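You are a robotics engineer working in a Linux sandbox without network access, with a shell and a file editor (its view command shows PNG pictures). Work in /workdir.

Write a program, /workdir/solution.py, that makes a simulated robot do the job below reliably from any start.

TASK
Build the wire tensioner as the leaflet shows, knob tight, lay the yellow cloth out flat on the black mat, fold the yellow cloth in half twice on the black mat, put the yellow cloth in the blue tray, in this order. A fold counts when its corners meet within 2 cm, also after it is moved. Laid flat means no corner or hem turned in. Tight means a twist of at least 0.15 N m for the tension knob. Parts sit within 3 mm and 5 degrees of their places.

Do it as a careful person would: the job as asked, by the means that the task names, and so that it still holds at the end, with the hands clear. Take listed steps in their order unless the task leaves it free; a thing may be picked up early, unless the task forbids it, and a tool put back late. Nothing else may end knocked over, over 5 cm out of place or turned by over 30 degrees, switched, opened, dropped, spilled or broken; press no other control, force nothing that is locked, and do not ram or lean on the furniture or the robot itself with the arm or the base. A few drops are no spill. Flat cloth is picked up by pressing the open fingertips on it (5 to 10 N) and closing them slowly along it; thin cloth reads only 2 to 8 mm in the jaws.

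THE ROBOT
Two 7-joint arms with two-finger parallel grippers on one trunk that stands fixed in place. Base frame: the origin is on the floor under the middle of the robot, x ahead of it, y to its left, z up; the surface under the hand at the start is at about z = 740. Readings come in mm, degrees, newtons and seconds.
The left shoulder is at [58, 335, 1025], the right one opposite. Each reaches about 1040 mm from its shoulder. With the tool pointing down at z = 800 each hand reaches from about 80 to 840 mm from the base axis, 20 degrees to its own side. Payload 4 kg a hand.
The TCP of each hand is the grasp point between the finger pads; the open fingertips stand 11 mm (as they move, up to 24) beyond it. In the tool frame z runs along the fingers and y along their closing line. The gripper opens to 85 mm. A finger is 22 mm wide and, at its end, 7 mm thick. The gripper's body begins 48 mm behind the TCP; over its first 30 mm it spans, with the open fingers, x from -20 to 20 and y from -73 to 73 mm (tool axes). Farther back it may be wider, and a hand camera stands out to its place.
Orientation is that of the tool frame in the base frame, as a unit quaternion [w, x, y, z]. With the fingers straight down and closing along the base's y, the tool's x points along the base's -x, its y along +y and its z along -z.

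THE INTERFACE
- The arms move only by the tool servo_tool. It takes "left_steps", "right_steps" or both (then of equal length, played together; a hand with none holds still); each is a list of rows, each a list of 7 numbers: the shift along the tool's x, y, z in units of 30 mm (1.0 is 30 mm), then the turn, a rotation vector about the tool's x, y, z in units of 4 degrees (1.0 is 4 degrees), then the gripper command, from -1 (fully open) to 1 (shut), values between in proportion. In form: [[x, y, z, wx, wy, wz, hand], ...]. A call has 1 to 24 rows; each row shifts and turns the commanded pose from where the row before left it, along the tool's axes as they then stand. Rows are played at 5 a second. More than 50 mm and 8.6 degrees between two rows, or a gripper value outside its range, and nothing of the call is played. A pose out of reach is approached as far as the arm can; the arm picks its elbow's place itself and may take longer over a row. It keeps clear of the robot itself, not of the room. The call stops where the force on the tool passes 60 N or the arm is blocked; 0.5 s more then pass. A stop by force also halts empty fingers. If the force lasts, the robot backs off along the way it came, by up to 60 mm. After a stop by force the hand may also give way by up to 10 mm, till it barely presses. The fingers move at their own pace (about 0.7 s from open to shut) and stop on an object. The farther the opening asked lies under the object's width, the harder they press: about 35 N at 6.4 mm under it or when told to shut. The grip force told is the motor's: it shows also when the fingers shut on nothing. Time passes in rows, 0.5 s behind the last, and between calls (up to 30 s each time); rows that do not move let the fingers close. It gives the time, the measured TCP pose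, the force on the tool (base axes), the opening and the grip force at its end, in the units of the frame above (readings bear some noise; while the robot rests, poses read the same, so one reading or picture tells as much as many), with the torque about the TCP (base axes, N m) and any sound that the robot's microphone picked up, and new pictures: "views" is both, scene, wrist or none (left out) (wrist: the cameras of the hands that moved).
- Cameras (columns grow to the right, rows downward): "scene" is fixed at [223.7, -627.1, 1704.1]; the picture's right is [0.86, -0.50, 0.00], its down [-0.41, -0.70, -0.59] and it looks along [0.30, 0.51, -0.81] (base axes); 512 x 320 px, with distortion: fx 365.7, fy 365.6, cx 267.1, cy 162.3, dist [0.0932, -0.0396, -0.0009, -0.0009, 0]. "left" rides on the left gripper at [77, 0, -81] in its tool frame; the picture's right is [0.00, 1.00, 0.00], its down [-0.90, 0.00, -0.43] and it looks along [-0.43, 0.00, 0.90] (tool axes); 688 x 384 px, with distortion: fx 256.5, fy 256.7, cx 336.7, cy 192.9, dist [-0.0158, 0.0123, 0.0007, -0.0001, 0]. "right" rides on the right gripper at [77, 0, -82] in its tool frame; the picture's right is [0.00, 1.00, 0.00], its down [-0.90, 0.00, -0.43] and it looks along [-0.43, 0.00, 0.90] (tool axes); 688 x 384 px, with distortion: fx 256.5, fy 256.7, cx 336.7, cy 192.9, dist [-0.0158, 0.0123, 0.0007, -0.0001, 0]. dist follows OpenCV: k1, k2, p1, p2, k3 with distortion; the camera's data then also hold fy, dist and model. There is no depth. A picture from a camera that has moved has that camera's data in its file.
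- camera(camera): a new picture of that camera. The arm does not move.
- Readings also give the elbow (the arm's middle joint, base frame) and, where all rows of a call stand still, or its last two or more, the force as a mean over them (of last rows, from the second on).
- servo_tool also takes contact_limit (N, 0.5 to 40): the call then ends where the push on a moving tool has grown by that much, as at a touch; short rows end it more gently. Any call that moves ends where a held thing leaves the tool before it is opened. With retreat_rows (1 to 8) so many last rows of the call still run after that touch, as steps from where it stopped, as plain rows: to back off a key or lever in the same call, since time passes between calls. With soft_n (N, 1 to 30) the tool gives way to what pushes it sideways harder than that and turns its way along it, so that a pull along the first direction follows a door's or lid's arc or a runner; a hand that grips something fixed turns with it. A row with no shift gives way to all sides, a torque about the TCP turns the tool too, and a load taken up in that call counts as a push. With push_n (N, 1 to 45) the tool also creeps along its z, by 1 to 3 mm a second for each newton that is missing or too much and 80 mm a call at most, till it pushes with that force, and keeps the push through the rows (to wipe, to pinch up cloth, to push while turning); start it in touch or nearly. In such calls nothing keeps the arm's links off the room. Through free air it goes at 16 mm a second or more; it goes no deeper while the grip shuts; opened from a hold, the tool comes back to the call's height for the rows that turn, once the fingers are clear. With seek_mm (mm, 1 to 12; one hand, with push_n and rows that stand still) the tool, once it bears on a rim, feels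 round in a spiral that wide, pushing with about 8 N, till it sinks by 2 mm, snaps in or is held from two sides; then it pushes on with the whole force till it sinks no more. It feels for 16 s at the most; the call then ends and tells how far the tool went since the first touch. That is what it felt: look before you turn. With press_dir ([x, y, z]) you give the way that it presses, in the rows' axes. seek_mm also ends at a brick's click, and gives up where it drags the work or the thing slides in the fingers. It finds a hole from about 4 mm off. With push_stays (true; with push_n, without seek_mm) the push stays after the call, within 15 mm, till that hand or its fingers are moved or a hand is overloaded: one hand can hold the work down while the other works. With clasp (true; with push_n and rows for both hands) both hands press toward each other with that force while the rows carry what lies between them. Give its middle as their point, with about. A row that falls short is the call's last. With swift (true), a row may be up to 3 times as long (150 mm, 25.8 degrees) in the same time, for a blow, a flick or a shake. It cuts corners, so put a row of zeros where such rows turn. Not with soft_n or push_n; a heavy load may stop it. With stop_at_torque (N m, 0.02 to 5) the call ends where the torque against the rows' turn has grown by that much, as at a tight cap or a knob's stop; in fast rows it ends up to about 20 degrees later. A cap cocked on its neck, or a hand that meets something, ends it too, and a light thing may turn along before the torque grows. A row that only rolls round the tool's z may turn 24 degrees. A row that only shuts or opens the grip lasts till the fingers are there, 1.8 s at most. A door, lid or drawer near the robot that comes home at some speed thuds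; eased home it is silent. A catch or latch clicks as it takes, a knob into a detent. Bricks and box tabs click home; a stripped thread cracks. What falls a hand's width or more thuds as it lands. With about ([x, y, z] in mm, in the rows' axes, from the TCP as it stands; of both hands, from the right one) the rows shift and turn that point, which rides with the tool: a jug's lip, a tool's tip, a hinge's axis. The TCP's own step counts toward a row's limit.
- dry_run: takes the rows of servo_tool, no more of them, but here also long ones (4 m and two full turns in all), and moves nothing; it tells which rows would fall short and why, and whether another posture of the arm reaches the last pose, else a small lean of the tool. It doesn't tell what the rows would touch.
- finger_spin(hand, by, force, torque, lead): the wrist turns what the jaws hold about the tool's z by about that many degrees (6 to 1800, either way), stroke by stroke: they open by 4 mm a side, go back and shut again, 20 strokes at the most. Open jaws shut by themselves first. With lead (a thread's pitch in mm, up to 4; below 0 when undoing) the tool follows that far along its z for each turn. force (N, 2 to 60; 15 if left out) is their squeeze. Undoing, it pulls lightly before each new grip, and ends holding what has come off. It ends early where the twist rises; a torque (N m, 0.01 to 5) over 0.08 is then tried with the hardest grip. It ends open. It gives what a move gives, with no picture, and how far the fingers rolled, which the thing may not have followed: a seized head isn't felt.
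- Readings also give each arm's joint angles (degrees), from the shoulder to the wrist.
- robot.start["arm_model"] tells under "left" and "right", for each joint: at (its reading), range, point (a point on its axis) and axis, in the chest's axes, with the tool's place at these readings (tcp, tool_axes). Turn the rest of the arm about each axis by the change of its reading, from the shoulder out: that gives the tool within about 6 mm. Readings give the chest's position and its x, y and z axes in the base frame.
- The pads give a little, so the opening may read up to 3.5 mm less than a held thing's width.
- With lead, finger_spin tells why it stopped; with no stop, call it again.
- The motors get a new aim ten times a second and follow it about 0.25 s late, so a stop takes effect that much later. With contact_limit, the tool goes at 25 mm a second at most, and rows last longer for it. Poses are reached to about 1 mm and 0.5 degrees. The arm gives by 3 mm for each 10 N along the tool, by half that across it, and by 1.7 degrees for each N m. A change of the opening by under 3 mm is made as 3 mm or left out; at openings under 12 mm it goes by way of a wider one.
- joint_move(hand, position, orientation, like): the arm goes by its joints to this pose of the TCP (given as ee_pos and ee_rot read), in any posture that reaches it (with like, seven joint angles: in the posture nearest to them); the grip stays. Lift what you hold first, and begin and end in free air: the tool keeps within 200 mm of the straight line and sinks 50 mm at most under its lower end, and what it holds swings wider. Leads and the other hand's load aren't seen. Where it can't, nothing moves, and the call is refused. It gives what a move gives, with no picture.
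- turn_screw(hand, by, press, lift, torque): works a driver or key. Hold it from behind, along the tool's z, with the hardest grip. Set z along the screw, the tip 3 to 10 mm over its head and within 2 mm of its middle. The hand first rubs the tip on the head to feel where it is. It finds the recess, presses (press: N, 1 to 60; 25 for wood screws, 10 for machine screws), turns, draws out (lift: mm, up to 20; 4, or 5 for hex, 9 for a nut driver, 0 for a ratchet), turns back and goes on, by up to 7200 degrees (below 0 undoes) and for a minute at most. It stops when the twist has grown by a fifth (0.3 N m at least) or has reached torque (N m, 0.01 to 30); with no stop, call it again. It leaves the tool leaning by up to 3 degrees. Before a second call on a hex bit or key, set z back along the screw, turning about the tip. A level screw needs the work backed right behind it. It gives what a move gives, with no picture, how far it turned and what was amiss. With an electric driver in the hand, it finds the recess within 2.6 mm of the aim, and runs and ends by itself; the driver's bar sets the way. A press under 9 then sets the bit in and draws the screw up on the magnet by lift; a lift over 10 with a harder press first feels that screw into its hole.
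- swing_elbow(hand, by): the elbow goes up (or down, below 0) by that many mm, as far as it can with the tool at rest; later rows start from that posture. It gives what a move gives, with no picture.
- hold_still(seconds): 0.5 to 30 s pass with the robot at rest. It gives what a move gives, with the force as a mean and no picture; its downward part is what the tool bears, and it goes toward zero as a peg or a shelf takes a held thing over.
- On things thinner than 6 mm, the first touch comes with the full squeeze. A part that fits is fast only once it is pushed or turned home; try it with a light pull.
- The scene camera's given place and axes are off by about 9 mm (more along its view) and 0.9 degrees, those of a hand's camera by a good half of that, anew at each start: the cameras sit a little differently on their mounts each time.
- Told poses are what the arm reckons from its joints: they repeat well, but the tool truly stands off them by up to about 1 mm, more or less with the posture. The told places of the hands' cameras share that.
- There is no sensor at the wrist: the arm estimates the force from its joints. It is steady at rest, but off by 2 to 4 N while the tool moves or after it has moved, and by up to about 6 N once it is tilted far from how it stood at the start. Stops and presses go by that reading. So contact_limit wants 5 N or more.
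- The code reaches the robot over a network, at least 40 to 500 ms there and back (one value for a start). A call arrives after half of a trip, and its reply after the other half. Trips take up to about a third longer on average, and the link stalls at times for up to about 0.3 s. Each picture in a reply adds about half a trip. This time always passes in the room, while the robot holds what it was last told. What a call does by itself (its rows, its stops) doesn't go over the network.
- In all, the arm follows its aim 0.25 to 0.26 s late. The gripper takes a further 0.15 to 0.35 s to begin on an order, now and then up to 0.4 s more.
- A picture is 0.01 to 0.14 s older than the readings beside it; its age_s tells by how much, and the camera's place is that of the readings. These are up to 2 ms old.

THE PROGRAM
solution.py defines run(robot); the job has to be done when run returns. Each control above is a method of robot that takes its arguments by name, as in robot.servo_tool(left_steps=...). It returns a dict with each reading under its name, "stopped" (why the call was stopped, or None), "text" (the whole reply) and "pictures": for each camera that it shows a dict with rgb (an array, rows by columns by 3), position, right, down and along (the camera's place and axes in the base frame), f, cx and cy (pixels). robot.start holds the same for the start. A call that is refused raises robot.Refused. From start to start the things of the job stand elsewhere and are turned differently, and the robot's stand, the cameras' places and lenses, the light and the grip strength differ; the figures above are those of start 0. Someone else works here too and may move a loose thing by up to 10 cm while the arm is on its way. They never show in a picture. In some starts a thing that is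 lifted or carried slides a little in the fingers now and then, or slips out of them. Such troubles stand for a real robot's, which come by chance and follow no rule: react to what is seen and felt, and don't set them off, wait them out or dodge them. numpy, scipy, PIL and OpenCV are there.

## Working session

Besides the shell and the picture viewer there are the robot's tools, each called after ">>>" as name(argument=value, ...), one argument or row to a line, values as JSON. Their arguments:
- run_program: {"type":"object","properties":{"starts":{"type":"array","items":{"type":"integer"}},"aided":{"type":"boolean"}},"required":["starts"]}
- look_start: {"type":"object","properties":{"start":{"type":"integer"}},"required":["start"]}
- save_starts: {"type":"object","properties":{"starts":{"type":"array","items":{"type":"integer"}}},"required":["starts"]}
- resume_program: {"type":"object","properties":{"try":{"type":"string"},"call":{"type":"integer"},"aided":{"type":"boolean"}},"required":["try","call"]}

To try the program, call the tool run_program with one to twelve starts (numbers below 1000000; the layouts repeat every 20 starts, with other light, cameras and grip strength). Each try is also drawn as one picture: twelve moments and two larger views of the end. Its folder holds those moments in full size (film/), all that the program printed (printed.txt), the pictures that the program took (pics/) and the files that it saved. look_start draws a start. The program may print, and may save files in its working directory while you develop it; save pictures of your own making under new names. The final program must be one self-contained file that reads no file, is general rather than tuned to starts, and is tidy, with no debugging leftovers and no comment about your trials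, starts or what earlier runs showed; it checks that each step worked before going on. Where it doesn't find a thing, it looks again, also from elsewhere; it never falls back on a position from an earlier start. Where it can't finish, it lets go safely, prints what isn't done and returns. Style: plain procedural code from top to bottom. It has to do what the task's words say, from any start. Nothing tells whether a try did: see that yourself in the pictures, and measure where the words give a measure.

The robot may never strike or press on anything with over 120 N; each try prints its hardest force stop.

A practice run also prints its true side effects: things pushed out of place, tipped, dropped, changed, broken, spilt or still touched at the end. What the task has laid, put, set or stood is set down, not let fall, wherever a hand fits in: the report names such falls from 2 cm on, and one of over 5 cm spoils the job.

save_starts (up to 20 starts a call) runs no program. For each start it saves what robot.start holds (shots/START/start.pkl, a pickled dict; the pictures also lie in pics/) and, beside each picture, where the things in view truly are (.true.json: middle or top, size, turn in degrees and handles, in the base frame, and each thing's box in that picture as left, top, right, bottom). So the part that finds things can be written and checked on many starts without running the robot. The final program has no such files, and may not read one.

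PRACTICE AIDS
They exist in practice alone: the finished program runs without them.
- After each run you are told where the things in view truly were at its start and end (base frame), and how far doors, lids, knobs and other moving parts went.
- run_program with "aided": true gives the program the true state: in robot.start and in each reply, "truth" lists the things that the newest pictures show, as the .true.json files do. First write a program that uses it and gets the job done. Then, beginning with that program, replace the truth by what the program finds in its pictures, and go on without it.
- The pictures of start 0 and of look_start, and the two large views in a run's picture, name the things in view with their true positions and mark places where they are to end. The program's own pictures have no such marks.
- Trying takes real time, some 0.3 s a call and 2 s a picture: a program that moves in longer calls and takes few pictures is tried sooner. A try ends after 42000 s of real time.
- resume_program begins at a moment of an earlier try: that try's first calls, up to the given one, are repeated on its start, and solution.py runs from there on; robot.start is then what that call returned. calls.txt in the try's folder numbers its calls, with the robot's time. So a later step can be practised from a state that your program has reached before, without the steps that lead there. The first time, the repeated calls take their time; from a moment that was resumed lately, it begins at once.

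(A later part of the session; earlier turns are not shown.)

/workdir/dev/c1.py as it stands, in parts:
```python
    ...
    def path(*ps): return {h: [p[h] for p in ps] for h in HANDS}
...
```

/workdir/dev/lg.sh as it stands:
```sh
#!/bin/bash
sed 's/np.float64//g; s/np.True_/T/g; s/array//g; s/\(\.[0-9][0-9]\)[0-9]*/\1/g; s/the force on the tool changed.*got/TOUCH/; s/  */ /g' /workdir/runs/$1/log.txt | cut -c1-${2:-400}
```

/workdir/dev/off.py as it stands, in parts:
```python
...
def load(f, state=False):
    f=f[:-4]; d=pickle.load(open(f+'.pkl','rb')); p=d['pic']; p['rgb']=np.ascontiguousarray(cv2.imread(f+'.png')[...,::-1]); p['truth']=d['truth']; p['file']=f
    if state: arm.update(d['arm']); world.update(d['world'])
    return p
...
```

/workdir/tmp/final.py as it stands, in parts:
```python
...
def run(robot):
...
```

```bash
cd /workdir/dev && ./lg.sh 121_start124 420 | sed -n '229,240p;286,296p;322,333p'; cut -c1-200 ../runs/121_start124/calls.txt | tail -12; sed -n '/^def follow/,$p' p1_core.py
```

```text
[1230|2551|s140] taut 77 81 152 [((-2.8), 3.2), ((3.8), 4.0)]
[1230|2551|s140] span 273 340.0 340.0
[1245|2598|s142] VIEW [[376, 38, 747], [585, 29, 747], [588, 255, 745], [360, 174, 743]] 0.72 774.0 [85.1, 85.1]
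[1245|2598|s142] flat? [55.1 57.1 64.2 87.6] False 4.7 0.70 [(3.6), (0.7), (4.7), (0.7)]
[1245|2598|s142] choice 0.7 1 0.08 False (True, 78, (1.0), 340.0, True)
[1256|2603|s142] hover missed [(([617.9, 71.2, 858.2, 186.1, -1.5, -0.4]), {'at': ([627. , 52.1]), 'line': 101.27, 'gap': 48.0, 'share': 1.0, 'beyond': 60.0, 'yaw': (191.27)}), (([ 360.1, -4.8, 816.5, -167.3, 0.1, 0. ]), {'at': ([358.4, -4. ]), 'line': 101.70, 'gap': 48.0, 'share': 1.0, 'beyond': 60.0, 'yaw': (-168.29)})]
[1262|2608|s144] VIEW [[376, 38, 747], [585, 29, 747], [588, 255, 745], [360, 174, 743]] 0.72 774.0 [85.1, 85.1]
[1262|2608|s144] flat? [54.9 57.6 64.3 86.8] False 4.3 0.70 [(3.0), (0.8), (4.7), (0.6)]
[1262|2608|s144] choice 0.7 2 0.39 False (True, 78, (1.0), 340.0, True)
[1270|2612|s144] hover missed [(([615.5, 69.6, 868.1, 184.8, -1.5, -0.3]), {'at': ([627.2, 51.1]), 'line': 101.43, 'gap': 48.0, 'share': 1.0, 'beyond': 60.0, 'yaw': (191.43)}), (([ 359.7, -6.2, 816.1, -165.6, 0.2, 0.3]), {'at': ([358.9, -5.6]), 'line': 102.69, 'gap': 48.0, 'share': 1.0, 'beyond': 60.0, 'yaw': (-167.30)})]
[1277|2618|s146] VIEW [[376, 38, 747], [585, 29, 747], [588, 255, 745], [360, 174, 743]] 0.72 774.0 [85.1, 85.1]
[1277|2618|s146] flat? [54.9 57.7 63.3 88.1] False 4.2 0.70 [(3.1), (1.2), (4.4)]
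[1453|2733|s168] hover missed [(([615.9, 70.3, 864.8, 185.4, -1.4, -0.3]), {'at': ([627.2, 51.8]), 'line': 101.18, 'gap': 48.0, 'share': 1.0, 'beyond': 60.0, 'yaw': (191.18)}), (([ 359.1, -5.9, 811.1, -166.9, 0.1, 0. ]), {'at': ([358.2, -4.8]), 'line': 102.37, 'gap': 48.0, 'share': 1.0, 'beyond': 60.0, 'yaw': (-167.62)})]
[1460|2738|s170] VIEW [[376, 38, 747], [585, 29, 747], [588, 255, 745], [360, 174, 743]] 0.72 774.0 [85.1, 85.1]
[1460|2738|s170] flat? [54.9 57.1 64.4 87.7] False 3.9 0.70 [(3.8), (0.9), (4.8), (0.7)]
[1460|2738|s170] choice 0.7 3 0.08 False (True, 77, (1.0), 340.0, False)
[1474|2758|s170] pinched [('left', 2.0, ([346., 109., 767., 191., 0., -0.]))]
[1478|2773|s170] short [(([595., 239., 772., 64., 0., 0.]), ([ 281., 29., 1176., 133., -0., -0.]), ([175., -24., 90., 75., 25., 103., -32.]))] 
[1478|2777|s170] short [(([595., 239., 772., 64., 0., 0.]), ([ 281., 28., 1179., 133., -0., -0.]), ([176., -24., 92., 75., 24., 103., -31.]))] 
[1480|2781|s170] short [(([595., 239., 772., 64., 0., 0.]), ([ 281., 27., 1180., 132., -1., -0.]), ([175., -24., 91., 75., 24., 102., -30.]))] 
[1480|2785|s170] short [(([595., 239., 772., 64., 0., 0.]), ([ 280., 25., 1181., 131., -1., -0.]), ([176., -24., 90., 74., 25., 103., -30.]))] 
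[1491|2816|s172] VIEW [[525, 206, 747], [341, 92, 752], [405, 110, 749], [568, 190, 744]] 0.49 796.0 [85.1, 85.1]
[1491|2816|s172] flat? [ 83.6 152.3 124.7 141.8] False 0.9 0.47 [(0.4)]
[1610|3030|s180] choice 0.27 0 0.04 False None
[1624|3058|s180] pinched [('left', 5.9, ([554., 72., 769., 154., -1., -0.]))]
[1627|3070|s180] short [(([595., 239., 772., 269., 0., 0.]), ([ 496., 50., 1007., 173., 0., -0.]), ([175., -57., 89., 75., 58., 99., -66.]))] 
[1629|3079|s180] short [(([595., 239., 772., 269., 0., 0.]), ([ 496., 50., 1013., 173., -0., -0.]), ([175., -57., 88., 74., 58., 100., -66.]))] 
[1630|3083|s180] short [(([595., 239., 772., 269., 0., 0.]), ([ 492., 48., 1022., 175., -0., -0.]), ([175., -56., 88., 74., 57., 100., -68.]))] 
[1631|3087|s180] short [(([595., 239., 772., 269., 0., 0.]), ([ 485., 47., 1034., 177., -1., -0.]), ([175., -50., 96., 73., 50., 96., -66.]))] 
[1632|3091|s180] short [(([595., 239., 772., 269., 0., 0.]), ([ 479., 45., 1038., 180., -1., -0.]), ([175., -48., 97., 74., 48., 95., -69.]))] 
[1639|3099|s182] VIEW [[551, -4, 743], [469, 17, 743], [441, 115, 743], [462, 18, 751]] 0.2 828.0 [84.8, 85.1]
[1639|3099|s182] flat? [160.9 209.6 192. 199.5] False 19.5 0.19 [(1.1), (0.7), (10.1), (2.1)]
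[1639|3100|s182] choice 0.19 0 0.04 False None
[1650|3105|s182] hover missed [(([491.7, 28.6, 896. , 119.5, -1.8, -0.6]), {'at': ([492.7, -9.5]), 'line': 32.17, 'gap': 48.0, 'share': 1.0, 'beyond': 60.0, 'yaw': (122.17)})]
[1656|3110|s184] VIEW [[551, -4, 743], [469, 17, 743], [441, 115, 743], [462, 18, 751]] 0.2 828.0 [84.8, 85.1]
1116 2293.7 s camera
1117 2294.2 s camera
1118 2297.2 s servo_tool
1119 2300.3 s servo_tool
1120 2301.2 s servo_tool
1121 2302.2 s servo_tool
1122 2303.4 s servo_tool
1123 2304.8 s servo_tool
1124 2305.8 s servo_tool
1125 2306.9 s servo_tool
1126 2309.7 s servo_tool
1127 2310.7 s servo_tool
def follow(paths, step=40.0, **options):
    """Move the hands along their paths together. Returns why the motion stopped, or None."""
    tracks = plan(paths, step)
    count = len(next(iter(tracks.values()))) - 1
    for first in range(0, count, 24):
        last = min(first + 24, count)
        steps = {}
        for hand, track in tracks.items():
            steps[hand + "_steps"] = [row_between(track[k], track[k + 1], arm[hand]["grip"]) for k in range(first, last)]
        reply = note(bot.servo_tool(**steps, **options))
        if reply["stopped"]:
            return reply["stopped"]
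        if last < count and any(miss(hand, track[last]) > 25 for hand, track in tracks.items()):
            return "fell short"
    return None


def miss(hand, pose):
    """How far the hand is from a pose, a degree counted as a millimetre."""
    return float(np.linalg.norm(arm[hand]["pose"] - pose))


def move(paths, step=40.0, within=4.0):
    """Move the hands through free air and make sure that they arrive. Returns whether they did."""
    ends = {hand: path[-1:] for hand, path in paths.items()}
    stopped = follow(paths, step)
    for _ in range(3):
        if stopped or all(miss(hand, ends[hand][0]) <= within for hand in paths):
            break
        stopped = follow(ends, step)
    return all(miss(hand, ends[hand][0]) <= max(within, 2.0) for hand in paths)


def go(hand, *path, **options):
    return move({hand: path}, **options)


def lower(hand, pose, step, limit):
    """Move toward a pose till the hand bears on something, going on after stops that were no touch. Returns whether it does."""
    for _ in range(4):
        before = arm[hand]["pose"].copy()
        if not follow({hand: [pose]}, step, contact_limit=limit):
            return False
        if miss(hand, before) < 2.5 or miss(hand, pose) < 5:
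            break
    return True


def at_height(hand, z):
    pose = arm[hand]["pose"].copy()
    pose[2] = z
    return pose


def travel(hand, pose, height, **options):
    """Rise to at least this height, cross over and come down to the pose."""
    path = [at_height(hand, height)] if arm[hand]["pose"][2] < height - 3 else []
    if pose[2] < height:
        path.append(pose_at(pose, height, pose[3], pose[4:]))
    return go(hand, *path, pose, **options)


def cross_over(poses, height, **options):
    """The same for several hands at once."""
    paths = {}
    for hand, pose in poses.items():
        paths[hand] = [at_height(hand, max(height, arm[hand]["pose"][2])), pose_at(pose, max(height, pose[2]), pose[3], pose[4:]), pose]
    return move(paths, **options)


def set_jaws(gaps, rows=1, **options):
    """Bring the jaws to these openings, evenly over so many rows."""
    steps = {}
    for hand, gap in gaps.items():
        grips = np.linspace(arm[hand]["grip"], grip_for(gap), rows + 1)[1:]
        steps[hand + "_steps"] = [[0.0] * 6 + [float(g)] for g in grips]
        arm[hand]["grip"] = grip_for(gap)
    return note(bot.servo_tool(**steps, **options))


def hold(hand, rows, **options):
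    """Rows that stand still, for the options that press or feel."""
    return note(bot.servo_tool(**{hand + "_steps": [[0.0] * 6 + [arm[hand]["grip"]]] * rows}, **options))


def roll(hand, angle, step, **options):
    """Turn the hand about its own axis, clockwise as seen from behind it. Returns why it stopped, or None."""
    count = int(np.ceil(abs(angle) / step))
    rows = [[0.0] * 5 + [float(angle / count / 4), arm[hand]["grip"]]] * count
    return note(bot.servo_tool(**{hand + "_steps": rows}, **options))["stopped"]


def park_pose(hand):
    return pose_at([380, 430 * SIDE[hand]], 1060, 90 * SIDE[hand])


def reset_posture(hand):
    """Bring the arm by its joints to its parking pose, elbow up and wrist well inside its range.

    Where it finds no way, the hand first goes in line with the forearm, from where the wrist can bend to either side."""
    pose = park_pose(hand)
    x, y, z, w = Rotation.from_matrix(axes_of(pose)).as_quat()
    for _ in range(3):
        try:
            note(bot.joint_move(hand=hand, position=[float(v) for v in pose[:3]], orientation=[w, x, y, z],
                                like=[-35, 12, -25, 98, 5, 72, 85]))
            return
        except bot.Refused:
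            here = arm[hand]["pose"]
            wrist = here[:3] - WRIST_BEHIND_TCP * axes_of(here)[:, 2]
            forearm = unit(wrist - arm[hand]["elbow"])
            straight = pose_at(wrist, wrist[2], here[3], lean_toward(forearm, min(np.degrees(np.arccos(-forearm[2])), 85)))
            straight[:3] += WRIST_BEHIND_TCP * axes_of(straight)[:, 2]
            go(hand, straight, step=48, within=15)
            log("straight", arm[hand]["joints"], arm[hand]["pose"])


def contorted(hand):
    """Whether the wrist or the elbow has swung over to its other side."""
    joints = arm[hand]["joints"]
    return joints[5] < 20 or abs(joints[4]) > 80 or abs(joints[2]) > 100


def park(hand):
    if not travel(hand, park_pose(hand), 960, step=48, within=15) or contorted(hand):
        log("posture", hand, arm[hand]["joints"], arm[hand]["pose"])
        reset_posture(hand)


def feel_surface(hand, xy):
    """The height of the bare surface here, by a touch with the shut fingers."""
    yaw = arm[hand]["pose"][3]
    arm[hand]["grip"] = 1.0
    travel(hand, pose_at(xy, world["table"] + 45, yaw), 900)
    if not follow({hand: [pose_at(xy, world["table"] + 5, yaw)]}, 2.5, contact_limit=7):
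        raise Trouble("no surface under the hand")
    return arm[hand]["pose"][2] - tip_reach(0)


# ---------------------------------------------------------------- cameras

def shoot(hand):
    """A picture from a hand's camera, with the pose and opening that the hand had."""
    picture = dict(bot.camera(camera=hand)["pictures"][hand], hand=hand, gap=arm[hand]["gap"])
    offset, turn = arm[hand]["camera"]
    axes = np.column_stack([picture["right"], picture["down"], picture["along"]]) @ turn.T
    picture["pose"] = pose_from(picture["position"] - axes @ offset, axes, arm[hand]["pose"][3])
    return picture


def note_cameras(reply):
    """Keep where each camera is meant to sit in its tool's frame."""
    for hand in HANDS:
        picture, pose = reply["pictures"][hand], arm[hand]["pose"]
        seen_axes = np.column_stack([picture["right"], picture["down"], picture["along"]])
        arm[hand]["camera"] = (axes_of(pose).T @ (picture["position"] - pose[:3]), axes_of(pose).T @ seen_axes)


def camera_frame(picture, mount=None):
    """The camera's place and its axes (as columns), corrected for how it sits on its mount."""
    mount = arm[picture["hand"]]["mount"] if mount is None else mount
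    axes = np.column_stack([picture["right"], picture["down"], picture["along"]])
    return picture["position"] + axes @ mount[:3], axes @ Rotation.from_rotvec(mount[3:], degrees=True).as_matrix()


def project(picture, points, mount=None):
    place, axes = camera_frame(picture, mount)
    seen = (np.asarray(points, float) - place) @ axes
    depth = np.maximum(seen[..., 2], 1.0)
    x, y = np.clip(seen[..., 0] / depth, -2, 2), np.clip(seen[..., 1] / depth, -2, 2)
    k1, k2, p1, p2, k3 = picture["dist"]
    r2 = x * x + y * y
    scale = 1 + r2 * (k1 + r2 * (k2 + r2 * k3))
    u = x * scale + 2 * p1 * x * y + p2 * (r2 + 2 * x * x)
    v = y * scale + p1 * (r2 + 2 * y * y) + 2 * p2 * x * y
    return np.stack([picture["f"] * u + picture["cx"], picture["fy"] * v + picture["cy"]], -1)


def rays(picture, pixels, mount=None):
    """The camera's place and the directions in which it sees these pixels."""
    place, axes = camera_frame(picture, mount)
    lens = np.array([[picture["f"], 0, picture["cx"]], [0, picture["fy"], picture["cy"]], [0, 0, 1]])
    flat = cv2.undistortPoints(np.asarray(pixels, float).reshape(-1, 1, 2), lens, np.asarray(picture["dist"], float))
    return place, np.column_stack([flat.reshape(-1, 2), np.ones(len(flat))]) @ axes.T


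def on_level(picture, pixels, z, mount=None):
    place, directions = rays(picture, pixels, mount)
    return place + directions * ((z - place[2]) / directions[:, 2])[:, None]


def with_z(points, z):
    points = np.asarray(points, float)
    return np.concatenate([points[..., :2], np.full(points.shape[:-1] + (1,), float(z))], -1)


def sample(image, pixels):
    pixels = np.asarray(pixels, np.float32)
    grid = pixels.reshape(-1, pixels.shape[-2], 2)
    values = cv2.remap(image, grid[..., 0], grid[..., 1], cv2.INTER_LINEAR)
    return values.reshape(pixels.shape[:-1] + image.shape[2:])


def clear_of_fingers(picture):
    """1 where the hand's own fingers do not hide the picture."""
    height, width = picture["rgb"].shape[:2]
    mask = np.ones((height, width), np.float32)
    half = picture["gap"] / 2
    for side in (-1, 1):
        outline = [(half * 1.85 - 24, 196 + half * 0.6), (half * 2.15 + 42, 196 + half * 0.6),
                   (half * 3.3 + 70, 255 + half * 1.1), (half * 3.0 + 240, 345 + half * 0.4),
                   (half * 3.0 + 240, height), (half * 1.85 - 24, height)]
        cv2.fillPoly(mask, [np.int32([(picture["cx"] + side * u, v) for u, v in outline])], 0)
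    mask[-32:, 200:-200] = 0
    mask[[0, -1]] = 0
    mask[:, [0, -1]] = 0
    return mask


def top_view(picture, centre, half, z, scale=1.0):
    """The level z seen from straight above: rows run along x, columns along y, scale mm apart.

    Returns the colours, where they are valid, and the place of the first pixel."""
    offsets = np.arange(-half, half + scale / 2, scale)
    grid = np.stack(np.meshgrid(centre[0] + offsets, centre[1] + offsets, indexing="ij"), -1)
    pixels = project(picture, with_z(grid, z))
    return sample(picture["rgb"].astype(np.float32), pixels), sample(clear_of_fingers(picture), pixels) > 0.99, grid[0, 0]


def viewing_pose(xy, height, yaw, back=0.0):
    """The pose that holds the camera this high straight over a place, the tool tipped back by so much."""
    pose = pose_at(xy, height, yaw, lean_toward(heading(yaw), -back))
    pose[:3] -= axes_of(pose) @ [CAMERA_OFFSET, 0, -81]
    return pose
```

```bash
cd /workdir/dev && cat > t5.py <<'EOF'
import glob,pickle,numpy as np,os
np.set_printoptions(precision=0,suppress=True,linewidth=200)
s=pickle.load(open('/workdir/shots/0/start.pkl','rb')); m=s['arm_model']['left']
print([j['range'] for j in m['joints']] if 'joints' in m else m)
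J={'left':[],'right':[]}
for f in sorted(glob.glob('/workdir/runs/1[012][01789]_start*/s*_l_look_at_mat.pkl')):
    d=pickle.load(open(f,'rb'))
    for h in J:
        j=d['arm'][h]['joints']
        if 'start124' not in f: J[h].append(j)
        if abs(j[0])>100 and ('start124' not in f or int(os.path.basename(f)[1:4])<146): print(f[14:32],h,j)
for h in J: print(h,len(J[h])); print(np.percentile(J[h],[0,1,10,50,90,99,100],axis=0))
EOF
python3 t5.py | tail -45; for s in 129 137; do ./lg.sh 121_start$s 230 | grep -B12 -A1 "MET \(40\|59\)" | cut -c1-200; done
```

```text
{'at': [-25.83, 21.42, -48.5, 87.06, 16.18, 78.81, 156.18], 'range': [[-175.0, 175.0], [-126.0, 126.0], [-175.0, 175.0], [2.0, 145.0], [-175.0, 175.0], [-117.0, 117.0], [-175.0, 175.0]], 'point': [[60.0, 330.0, -128.4], [57.7, 334.8, 0.0], [124.0, 374.0, 195.9], [191.0, 401.8, 393.5], [375.9, 313.3, 354.8], [470.8, 271.2, 334.2], [470.8, 271.0, 166.8]], 'axis': [[0.0, 0.0, -1.0], [-0.4356, 0.9001, 0.0], [0.3287, 0.1591, 0.931], [0.3389, 0.9002, -0.2735], [0.8972, -0.3967, -0.1939], [0.4044, 0.9146, -0.0001], [0.0001, -0.0002, -1.0]], 'slides': [False, False, False, False, False, False, False], 'tcp': [470.8, 270.9, 24.7], 'tool_axes': [[-1.0, 0.0005, -0.0001], [0.0005, 1.0, -0.0002], [0.0001, -0.0002, -1.0]]}
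110_start115/s231_ left [-117.  -30. -102.   94.  -40.   84.  110.]
110_start115/s237_ left [-119.  -27. -107.   94.  -36.   82.  107.]
110_start115/s243_ left [-120.  -27. -109.   94.  -36.   81.  106.]
117_start113/s012_ right [169. -31. 118.  87.  22.  71.  37.]
121_start124/s141_ left [128. -53.  73.  99.  45.  90.  34.]
121_start124/s143_ left [134. -64.  62.  99.  53. 102.  23.]
121_start124/s145_ left [134. -64.  62.  99.  54. 101.  24.]
121_start131/s228_ left [-122.  -29. -100.   96.  -38.   84.  117.]
121_start131/s230_ left [-123.  -30. -100.   95.  -38.   85.  117.]
121_start131/s232_ left [-124.  -28. -104.   95.  -36.   83.  115.]
121_start131/s234_ left [-124.  -28. -103.   95.  -37.   84.  116.]
121_start131/s240_ left [-123.  -28. -103.   95.  -37.   84.  116.]
left 1333
[[-124.  -30. -109.   70.  -45.   67.   26.]
 [ -50.   12.  -95.   72.  -29.   67.   36.]
 [ -36.   14.  -76.   74.  -11.   68.   52.]
 [ -16.   23.  -34.   93.    3.   72.   73.]
 [  13.   38.    3.   96.   28.   79.   88.]
 [  47.   49.   46.   98.   43.   88.  103.]
 [  70.   58.   91.   99.   53.   96.  117.]]
right 1333
[[-39. -31. -96.  65. -60.  67.  18.]
 [-29.  14. -74.  66. -45.  67.  34.]
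 [-15.  16. -54.  67. -10.  68.  46.]
 [  3.  26. -30.  85.   4.  70.  60.]
 [ 22.  37.  -0.  94.  20.  78.  74.]
 [ 49.  42.  62.  96.  28.  90.  97.]
 [169.  50. 118.  97.  47. 100. 105.]]
[1310|2904|s180] over [590, -137, 746] [[4, 4, 4], [10, -18, 38], [12, -20, 49]] tip [[27, 2, 19], [30, 0, 30]] max 54 open 0.26 top 801.0 gap [2.9, 2.9]
[1312|2916|s181] both [587, -149, 743] [[3, 5, 1], [11, 0, 33], [12, 0, 44]] tip [[25, 4, 21], [27, 3, 32]] max 46 open 0.24 top 790.0 gap [2.9, 2.9]
[1314|2926|s182] opened [587, -149, 743] [[3, 5, 1], [11, 0, 33], [12, 0, 44]] tip [[26, 4, 21], [27, 3, 32]] max 46 open 0.25 top 790.0 gap [2.9, 30.4]
[1321|2960|s182] posture right [ -71.8 49.5 -113. 98.5 45.3 100.8 50.3] [ 379.2 -430.8 1059.6 -89.7 0.6 -0.3]
[1325|2979|s183] below [ 600.9 -180.6] 0
[1325|2979|s183] lean [587, -149, 743] [[3, 5, 1], [11, 0, 33], [12, 0, 44]] tip [[26, 4, 21], [27, 3, 32]] max 46 open 0.25 top 790.0 gap [2.9, 30.4]
[1327|2986|s184] opened [588, -151, 744] [[3, 4, 2], [2, 21, 24], [4, 30, 34]] tip [[17, 11, 9], [19, 20, 19]] max 46 open 0.27 top 782.0 gap [30.4, 30.4]
[1339|2998|s186] FOLD2 [588, -151, 744] [[3, 4, 3], [4, 34, 1], [7, 39, 1]] tip [[88, 326, -258], [90, 332, -258]] max 40 open 0.28 top 769.0 gap [84.7, 85.1]
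[1339|2998|s186] folded? [ -6.6 -162.4 3.2 -169.2] 0.53
[1339|2998|s186] folded? [ -6.6 -162.4 3.2 -169.2] 0.53
[1339|2998|s186] packet? [160. 187.] 0.26
[1352|3008|s189] TIPS4 [588, -151, 744] [[3, 4, 3], [4, 34, 1], [7, 39, 1]] tip [[86, 645, -291], [89, 651, -291]] max 40 open 0.28 top 769.0 gap [84.7, 0.0]
[1352|3008|s189] MET 40 seen 4.1 with bottom 13.2 covered [ 3.3 12.8] bottom err [ 2. 28.]
[1358|3013|s190] tray {'middle': ([366.7, 314. ]), 'sides': ([241.9, 222.2]), 'yaw': -3.09}
[1958|4159|s270] over [584, -79, 743] [[15, 7, 1], [5, -5, 42], [0, -6, 62]] tip [[21, 0, 17], [16, -1, 37]] max 64 open 0.26 top 809.0 gap [2.6, 2.6]
[1961|4170|s271] both [583, -79, 743] [[15, 7, 2], [8, 23, 28], [1, 27, 47]] tip [[21, 2, 17], [14, 6, 36]] max 54 open 0.26 top 794.0 gap [2.6, 2.6]
[1963|4179|s272] opened [584, -79, 743] [[15, 7, 2], [7, 23, 29], [1, 27, 48]] tip [[21, 2, 18], [15, 6, 37]] max 55 open 0.27 top 794.0 gap [2.6, 30.0]
[1971|4208|s272] posture right [ 38.3 5.1 62. 101.3 175. -76.4 -65.2] [ 379.9 -429.9 1059.1 -89.8 0.4 -0.2]
[1985|4260|s273] below [ 604.2 -133.2] 0
[1985|4260|s273] lean [584, -79, 743] [[15, 7, 2], [7, 23, 29], [1, 27, 48]] tip [[21, 2, 18], [15, 6, 37]] max 55 open 0.27 top 794.0 gap [2.6, 30.0]
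[1987|4266|s274] opened [584, -80, 743] [[15, 7, 2], [0, 49, 22], [1, 52, 33]] tip [[14, 15, 8], [15, 18, 19]] max 61 open 0.29 top 779.0 gap [30.0, 30.0]
[1999|4281|s276] FOLD2 [584, -80, 743] [[15, 7, 2], [4, 53, 0], [3, 59, 0]] tip [[83, 324, -259], [81, 330, -259]] max 59 open 0.3 top 775.0 gap [85.1, 85.1]
[1999|4281|s276] folded? [ -9.6 -158. 4.9 -168.6] 0.55
[1999|4281|s276] folded? [ -9.6 -158. 4.9 -168.6] 0.55
[1999|4281|s276] packet? [167. 192.] 0.27
[2012|4291|s279] TIPS3 [584, -80, 743] [[15, 7, 2], [4, 53, 0], [3, 59, 0]] tip [[88, 596, -292], [87, 602, -292]] max 59 open 0.3 top 775.0 gap [85.1, 0.0]
[2012|4291|s279] MET 59 seen 3.3 with bottom 8.3 covered [-1.8 7.4] bottom err [ 1. 53.]
[2019|4296|s280] tray {'middle': ([356.1, 355.4]), 'sides': ([241.2, 222.3]), 'yaw': 3.36}
```

```bash
cd /workdir/dev && cat > f2.py <<'EOF'
import glob,re,sys,subprocess
import numpy as np
for r in sys.argv[1:]:
  for d in sorted(glob.glob(f'/workdir/runs/{r}_start*')):
    L=subprocess.run(['./lg.sh',d.split('/')[-1],'600'],capture_output=True,text=True).stdout.split('\n')
    out='';on=False
    for l in L:
        m=re.match(r'\[(\d+)\|\d+\|(s\d+)\] (\S+) ?(.*)',l)
        if not m: continue
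        t,s,k,rest=m.groups()
        if k=='raised': on=True; out=d[-3:]+' '+s; c0=np.array(eval(rest.split(' [[')[0]))
        if not on: continue
        if k in('shut','over','both','lean') and 'FOLD2' not in out:
            c=np.array(eval(rest.split(' [[')[0])); out+=' %s%s'%(k[0],str((c-c0)[:2].tolist()).replace(' ',''))
            if k=='lean': out+=' tip'+rest.split('tip ')[1].split(' max')[0].replace(' ','')
            if k=='both': out+=' g'+rest.split('gap ')[1].replace(' ','')
        if k in('short','posture','straight'): out+=' '+k.upper()[:2]
        if k=='FOLD2': out+=' FOLD2[['+rest.split(' [[')[1].split(' tip')[0].replace(' ','')
        if k=='MET': out+=' seen '+rest.split('seen ')[1].split()[0]+' err'+rest.split('err ')[1]
        if k in('VIEW','DONE'): print(out); on=False
EOF
python3 f2.py 121
```

```text
124 s90 s[-1,14] o[-8,7] b[-9,11] g[3.2,2.3] l[-9,11] tip[[21,7,27],[20,5,25]] FOLD2[[1,-2,1],[1,0,3],[1,-5,5]] seen 9.4 err[-3. -3.] seen 6.5 err[-4. -7.]
125 s99 s[-2,14] o[-7,8] b[-7,7] g[3.5,2.4] l[-9,6] tip[[23,5,29],[23,3,23]] FOLD2[[-1,-4,2],[3,-1,5],[7,-11,3]] seen 16.2 err[-5. -7.] seen 10.6 err[ -3. -10.]
125 s158 s[-2,16] o[-8,7] b[-9,5] g[3.1,2.8] PO ST l[-8,5] tip[[24,6,30],[24,3,22]] FOLD2[[1,-9,2],[3,4,3],[6,-12,5]] seen 18.5 err[-3. -4.] seen 11.0 err[-6. -7.]
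126 s393 s[0,13] o[-8,9] b[-9,14] g[3.2,2.3] l[-8,13] tip[[25,6,29],[24,4,27]] FOLD2[[1,-3,1],[8,-3,5],[7,-9,15]] seen 12.2 err[-6. -2.] seen 11.5 err[-8. -4.]
127 s103 s[-2,12] o[-7,7] b[-8,5] g[3.6,2.9] PO l[-8,5] tip[[23,6,28],[22,4,23]] FOLD2[[0,-3,2],[4,0,3],[4,-10,5]] seen 11.7 err[-2. -5.] seen 9.3 err[-4. -7.]
127 s162 s[-1,18] o[-9,11] b[-8,9] g[2.9,2.4] l[-6,10] tip[[20,7,33],[22,6,28]] FOLD2[[8,-3,3],[3,2,1],[3,-9,15]] seen 16.7 err[ -4. -10.] seen 17.0 err[ -4. -11.]
127 s242 s[-1,18] o[-9,7] b[-11,6] g[2.9,2.9] l[-9,7] tip[[22,5,17],[23,5,25]] FOLD2[[3,11,2],[4,2,3],[4,1,12]] seen 14.9 err[-2. 6.] seen 10.7 err[-3. 4.]
128 s87 s[-2,15] o[-11,7] b[-11,7] g[2.3,2.9] l[-11,11] tip[[25,7,30],[26,5,27]] FOLD2[[5,2,2],[10,10,3],[10,5,5]] seen 7.6 err[-2. 0.] seen 6.8 err[-6. -5.]
128 s144 s[-2,19] o[-2,26] b[-3,24] g[3.2,2.9] PO l[-2,24] tip[[24,7,19],[27,6,24]] FOLD2[[3,4,4],[4,-6,3],[10,-11,10]] seen 21.0 err[-2. -4.]
128 s269 s[0,15] o[-10,7] b[-10,7] g[2.9,2.9] PO l[-10,7] tip[[24,7,27],[25,6,28]] FOLD2[[-1,-1,4],[3,-4,8],[5,-6,9]] seen 10.8 err[-3. -7.] seen 11.2 err[-7. -9.]
129 s94 s[-2,16] o[-13,7] SH b[-12,8] g[3.2,2.9] l[-9,9] tip[[19,4,32],[19,5,29]] FOLD2[[-2,-13,-1],[-3,-4,10],[1,-2,1]] seen 11.0 err[-4. -9.] seen 9.3 err[ -5. -12.]
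129 s176 s[-1,19] o[-2,24] b[-5,12] g[2.9,2.9] PO l[-5,12] tip[[26,4,21],[27,3,32]] FOLD2[[3,4,3],[4,34,1],[7,39,1]] seen 4.1 err[ 2. 28.]
129 s234 s[-1,19] o[0,26] b[1,32] g[2.9,2.5] PO l[2,32] tip[[25,6,31],[24,3,25]] FOLD2[[0,-1,3],[2,13,5],[-1,0,7]] seen 14.0 err[-2. -7.]
129 s278 s[-2,23] o[-1,27] b[-3,25] g[3.2,2.9] PO l[-3,25] tip[[26,6,31],[24,4,29]] FOLD2[[1,2,3],[12,-3,0],[5,-4,4]] seen 8.7 err[-4. -5.] seen 9.7 err[-3. -7.] PO
130 s96 s[0,17] o[-1,19] b[5,13] g[2.4,2.9] l[6,14] tip[[27,4,24],[29,7,27]] FOLD2[[-3,-2,-1],[3,-13,13],[6,-14,2]] seen 9.1 err[-4. -7.]
130 s200 s[0,14] o[-7,11] b[-7,10] g[2.4,2.4] l[-5,10] tip[[23,7,31],[24,5,27]] FOLD2[[1,-3,1],[5,3,1],[7,-10,6]] seen 13.9 err[-3. -7.] seen 3.7 err[ -0. -11.]
130 s282 s[0,15] o[2,22] b[-2,17] g[2.4,2.4] l[2,18] tip[[29,6,30],[27,3,20]] FOLD2[[5,-1,3],[5,15,6],[6,-11,4]] seen 25.0 err[-4. -4.]
131 s89 s[-2,13] o[-8,7] b[-9,8] g[2.3,2.3] l[-7,8] tip[[24,6,27],[24,4,25]] FOLD2[[0,1,2],[3,0,3],[2,-7,5]] seen 4.1 err[-3. -7.] seen 8.4 err[ -2. -10.]
131 s176 s[0,15] o[-8,9] b[-7,10] g[3.2,2.3] l[-8,12] tip[[21,7,29],[19,5,25]] FOLD2[[-3,-2,2],[3,7,5],[4,-7,4]] seen 15.3 err[-2. -8.] seen 1.4 err[-7. -8.]
131 s248 s[-2,21] o[-10,13] b[-10,12] g[3.2,2.3] PO l[-6,14] tip[[21,6,21],[21,5,25]] FOLD2[[6,3,1],[3,-3,3],[4,-6,8]] seen 13.2 err[ 2. -2.] seen 14.9 err[ 0. -8.]
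132 s93 s[-1,13] o[-7,7] b[-8,9] g[3.6,2.4] l[-8,9] tip[[21,6,25],[22,3,22]] FOLD2[[0,-6,2],[0,-4,4],[3,-12,5]] seen 13.2 err[-4. -7.] seen 13.4 err[ -9. -10.]
132 s196 s[-1,15] o[0,23] b[-3,18] g[2.8,2.4] PO l[0,19] tip[[29,6,28],[26,4,23]] FOLD2[[2,0,2],[13,-14,1],[8,-17,5]] seen 20.6 err[-2. -3.]
132 s238 s[-1,18] o[-9,12] b[-8,12] g[2.8,2.8] l[-7,12] tip[[24,5,27],[23,6,23]] FOLD2[[3,-5,-1],[1,-8,3],[2,-7,2]] seen 10.3 err[-3. -5.] seen 16.2 err[-6. -8.]
132 s313 s[-2,15] o[-9,8] b[-9,5] g[2.8,2.0] l[-8,5] tip[[26,4,23],[25,5,20]] FOLD2[[-5,-9,-1],[4,-13,8],[2,-11,3]] seen 15.7 err[-8. -4.] seen 18.8 err[-7. -7.]
133 s87 s[-1,18] o[-8,7] b[-8,7] g[3.3,2.2] l[-10,5] tip[[24,7,32],[22,4,24]] FOLD2[[-1,-4,1],[2,7,4],[3,-8,4]] seen 16.2 err[ -5. -10.]
133 s145 s[-3,21] o[-1,27] b[-2,33] g[3.0,3.0] PO l[-2,32] tip[[28,6,31],[27,4,25]] FOLD2[[2,0,4],[8,10,1],[4,-2,8]] seen 14.9 err[-2. -9.]
133 s275 s[0,23] o[1,27] b[4,29] g[3.0,3.0] l[4,29] tip[[27,6,27],[23,4,23]] FOLD2[[1,-3,3],[-2,19,0],[-2,-1,5]] seen 21.2 err[-4. -7.]
136 s81 s[-1,10] o[-10,5] b[-10,3] g[2.7,2.3] PO l[-18,-2] tip[[26,6,26],[27,4,23]] FOLD2[[0,-6,2],[12,-8,12],[13,-15,19]] seen 19.5 err[-4. -7.]
136 s270 s[-1,15] o[-11,8] b[-11,9] g[3.1,2.7] l[-11,9] tip[[21,5,21],[22,4,22]] FOLD2[[1,6,1],[0,0,3],[2,-3,7]] seen 12.1 err[-2. 0.] seen 12.8 err[-4. -4.]
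137 s101 s[-1,14] o[-1,16] b[-2,18] g[3.3,2.3] PO ST l[-2,18] tip[[27,5,25],[27,2,22]] FOLD2[[1,2,2],[3,7,3],[2,-4,5]] seen 10.3 err[-5. -2.] seen 16.6 err[-1. -9.]
137 s186 s[-2,16] o[-2,18] b[-7,11] g[2.6,2.6] PO l[-7,11] tip[[29,5,28],[27,2,23]] FOLD2[[0,3,3],[9,-1,0],[6,-9,12]] seen 15.7 err[-5. -2.] seen 19.9 err[-5. -2.]
137 s266 s[-1,25] o[-1,31] b[-2,31] g[2.6,2.6] PO l[-1,31] tip[[21,2,18],[15,6,37]] FOLD2[[15,7,2],[4,53,0],[3,59,0]] seen 3.3 err[ 1. 53.]
```

```bash
cd /workdir/dev && cat > f1.py <<'EOF'
import glob,re,sys,subprocess
import numpy as np
R=[]
for r in sys.argv[1:]:
  A=subprocess.run(['python3','at.py',r],capture_output=True,text=True).stdout.split('\n')
  for d in sorted(glob.glob(f'/workdir/runs/{r}_start*')):
    L=subprocess.run(['./lg.sh',d.split('/')[-1],'600'],capture_output=True,text=True).stdout.split('\n')
    sh=None;S=[]
    for l in L:
        m=re.match(r'\[(\d+)\|\d+\|(s\d+)\] (\S+) ?(.*)',l)
        if not m: continue
        t,s,k,rest=m.groups()
        if k=='FLAT': sh=[]; S.append((s,sh))
        if k=='shear': sh.append(float(rest.split()[0]))
    for i,(s,sh) in enumerate(S):
        a=[x for x in A if x.startswith(f"{r}:{d.split('start')[1]} {s} ")]
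        m=a and re.search(r'F1\(([^)]*)\)',a[0])
        if m and sh:
            f=eval(m.group(1))
            if max(map(abs,f))<25:
                m2=re.search(r'F2=\d+(\[\[.*?\]\])',a[0]); p=eval(m2.group(1)) if m2 else None
                R.append((i>0,sh[0],sh[-1],len(sh),*f)); print(r,d[-3:],i,sh,f,p and p[1][1]-p[2][1]) if r==sys.argv[-1] else 0
R=np.array(R,float); y=(R[:,5]+R[:,7])/2
for name,m in (('first',R[:,0]==0),('redo',R[:,0]==1),('all',R[:,0]>-1)):
    X=np.column_stack([np.ones(m.sum()),R[m,1],R[m,2]]); c=np.linalg.lstsq(X,y[m],rcond=None)[0]
    print(name,m.sum(),'mean',y[m].mean().round(1),'sd',y[m].std().round(1),'fit',c.round(2),'res',(y[m]-X@c).std().round(1),'far',R[m][:,[4,6]].mean(0).round(1))
EOF
python3 f1.py 110 121
```

```text
121 124 0 [12.8, -9.7] (1, 1, 0, 0) 5
121 125 0 [5.5, -8.4] (2, -5, 3, -2) 10
121 125 1 [0.7, -4.6] (1, -11, 2, -4) 16
121 126 0 [9.1, -6.7, -7.8] (1, -2, 2, -1) 6
121 127 0 [10.4, -9.4] (1, -4, 3, -3) 10
121 127 1 [-4.9] (9, -4, 3, 1) 11
121 127 2 [-9.9] (5, 12, 2, 9) 1
121 128 0 [9.5, -8.9] (4, 5, 0, -2) 5
121 128 1 [-9.5] (2, 5, 0, 8) 5
121 128 2 [4.7, -3.6, -8.2] (-2, 0, 1, 0) 2
121 129 0 [-2.9, -6.6] (-5, -13, -7, 4) -2
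121 129 1 [-8.1] (4, 5, -2, 12) -5
121 129 2 [8.5, -4.1, -7.2] (1, -7, 4, -1) 13
121 129 3 [10.9, -8.6] (-2, 0, 2, 2) 1
121 130 0 [11.7, -10.3] (0, -3, -9, -4) 1
121 130 1 [8.6, -7.3] (2, -3, 3, -1) 13
121 130 2 [3.4, -4.6, -6.9] (3, -1, 4, -3) 26
121 131 0 [14.7, -10.5] (0, 3, 1, 1) 7
121 131 1 [8.0, -7.5] (-2, -3, 3, -1) 14
121 131 2 [-3.1, -7.3] (6, 3, 6, 3) 3
121 132 0 [7.5, -6.9] (-1, -3, 1, -2) 8
121 132 1 [11.0, -9.3] (1, 1, 7, 1) 3
121 132 2 [-5.7] (2, -4, -1, -6) -1
121 132 3 [-9.6] (-7, -9, -5, -3) -2
121 133 0 [7.6, -5.3, -6.9] (-1, -3, 1, -3) 15
121 133 1 [4.7, -3.8, -7.3] (-1, -2, 6, -1) 12
121 133 2 [6.7, -4.3, -6.7] (-1, -8, 3, -3) 20
121 136 0 [9.6, -7.4] (1, -5, -1, -3) 7
121 136 1 [-6.4] (3, 5, -1, 2) 3
121 137 0 [3.4, -2.9, -9.5] (1, 2, 4, 2) 11
121 137 1 [6.8, -7.1] (-1, 4, 4, -2) 8
121 137 3 [-7.3] (15, 11, 10, 15) -6
first 22 mean -0.8 sd 2.9 fit [-2.64 -0.25 -0.42] res 2.8 far [0.4 1.4]
redo 37 mean 1.7 sd 5.3 fit [-6.67 -0.29 -1.09] res 4.4 far [1.5 2.1]
all 59 mean 0.7 sd 4.8 fit [-4.62 -0.33 -0.79] res 3.9 far [1.1 1.8]
```

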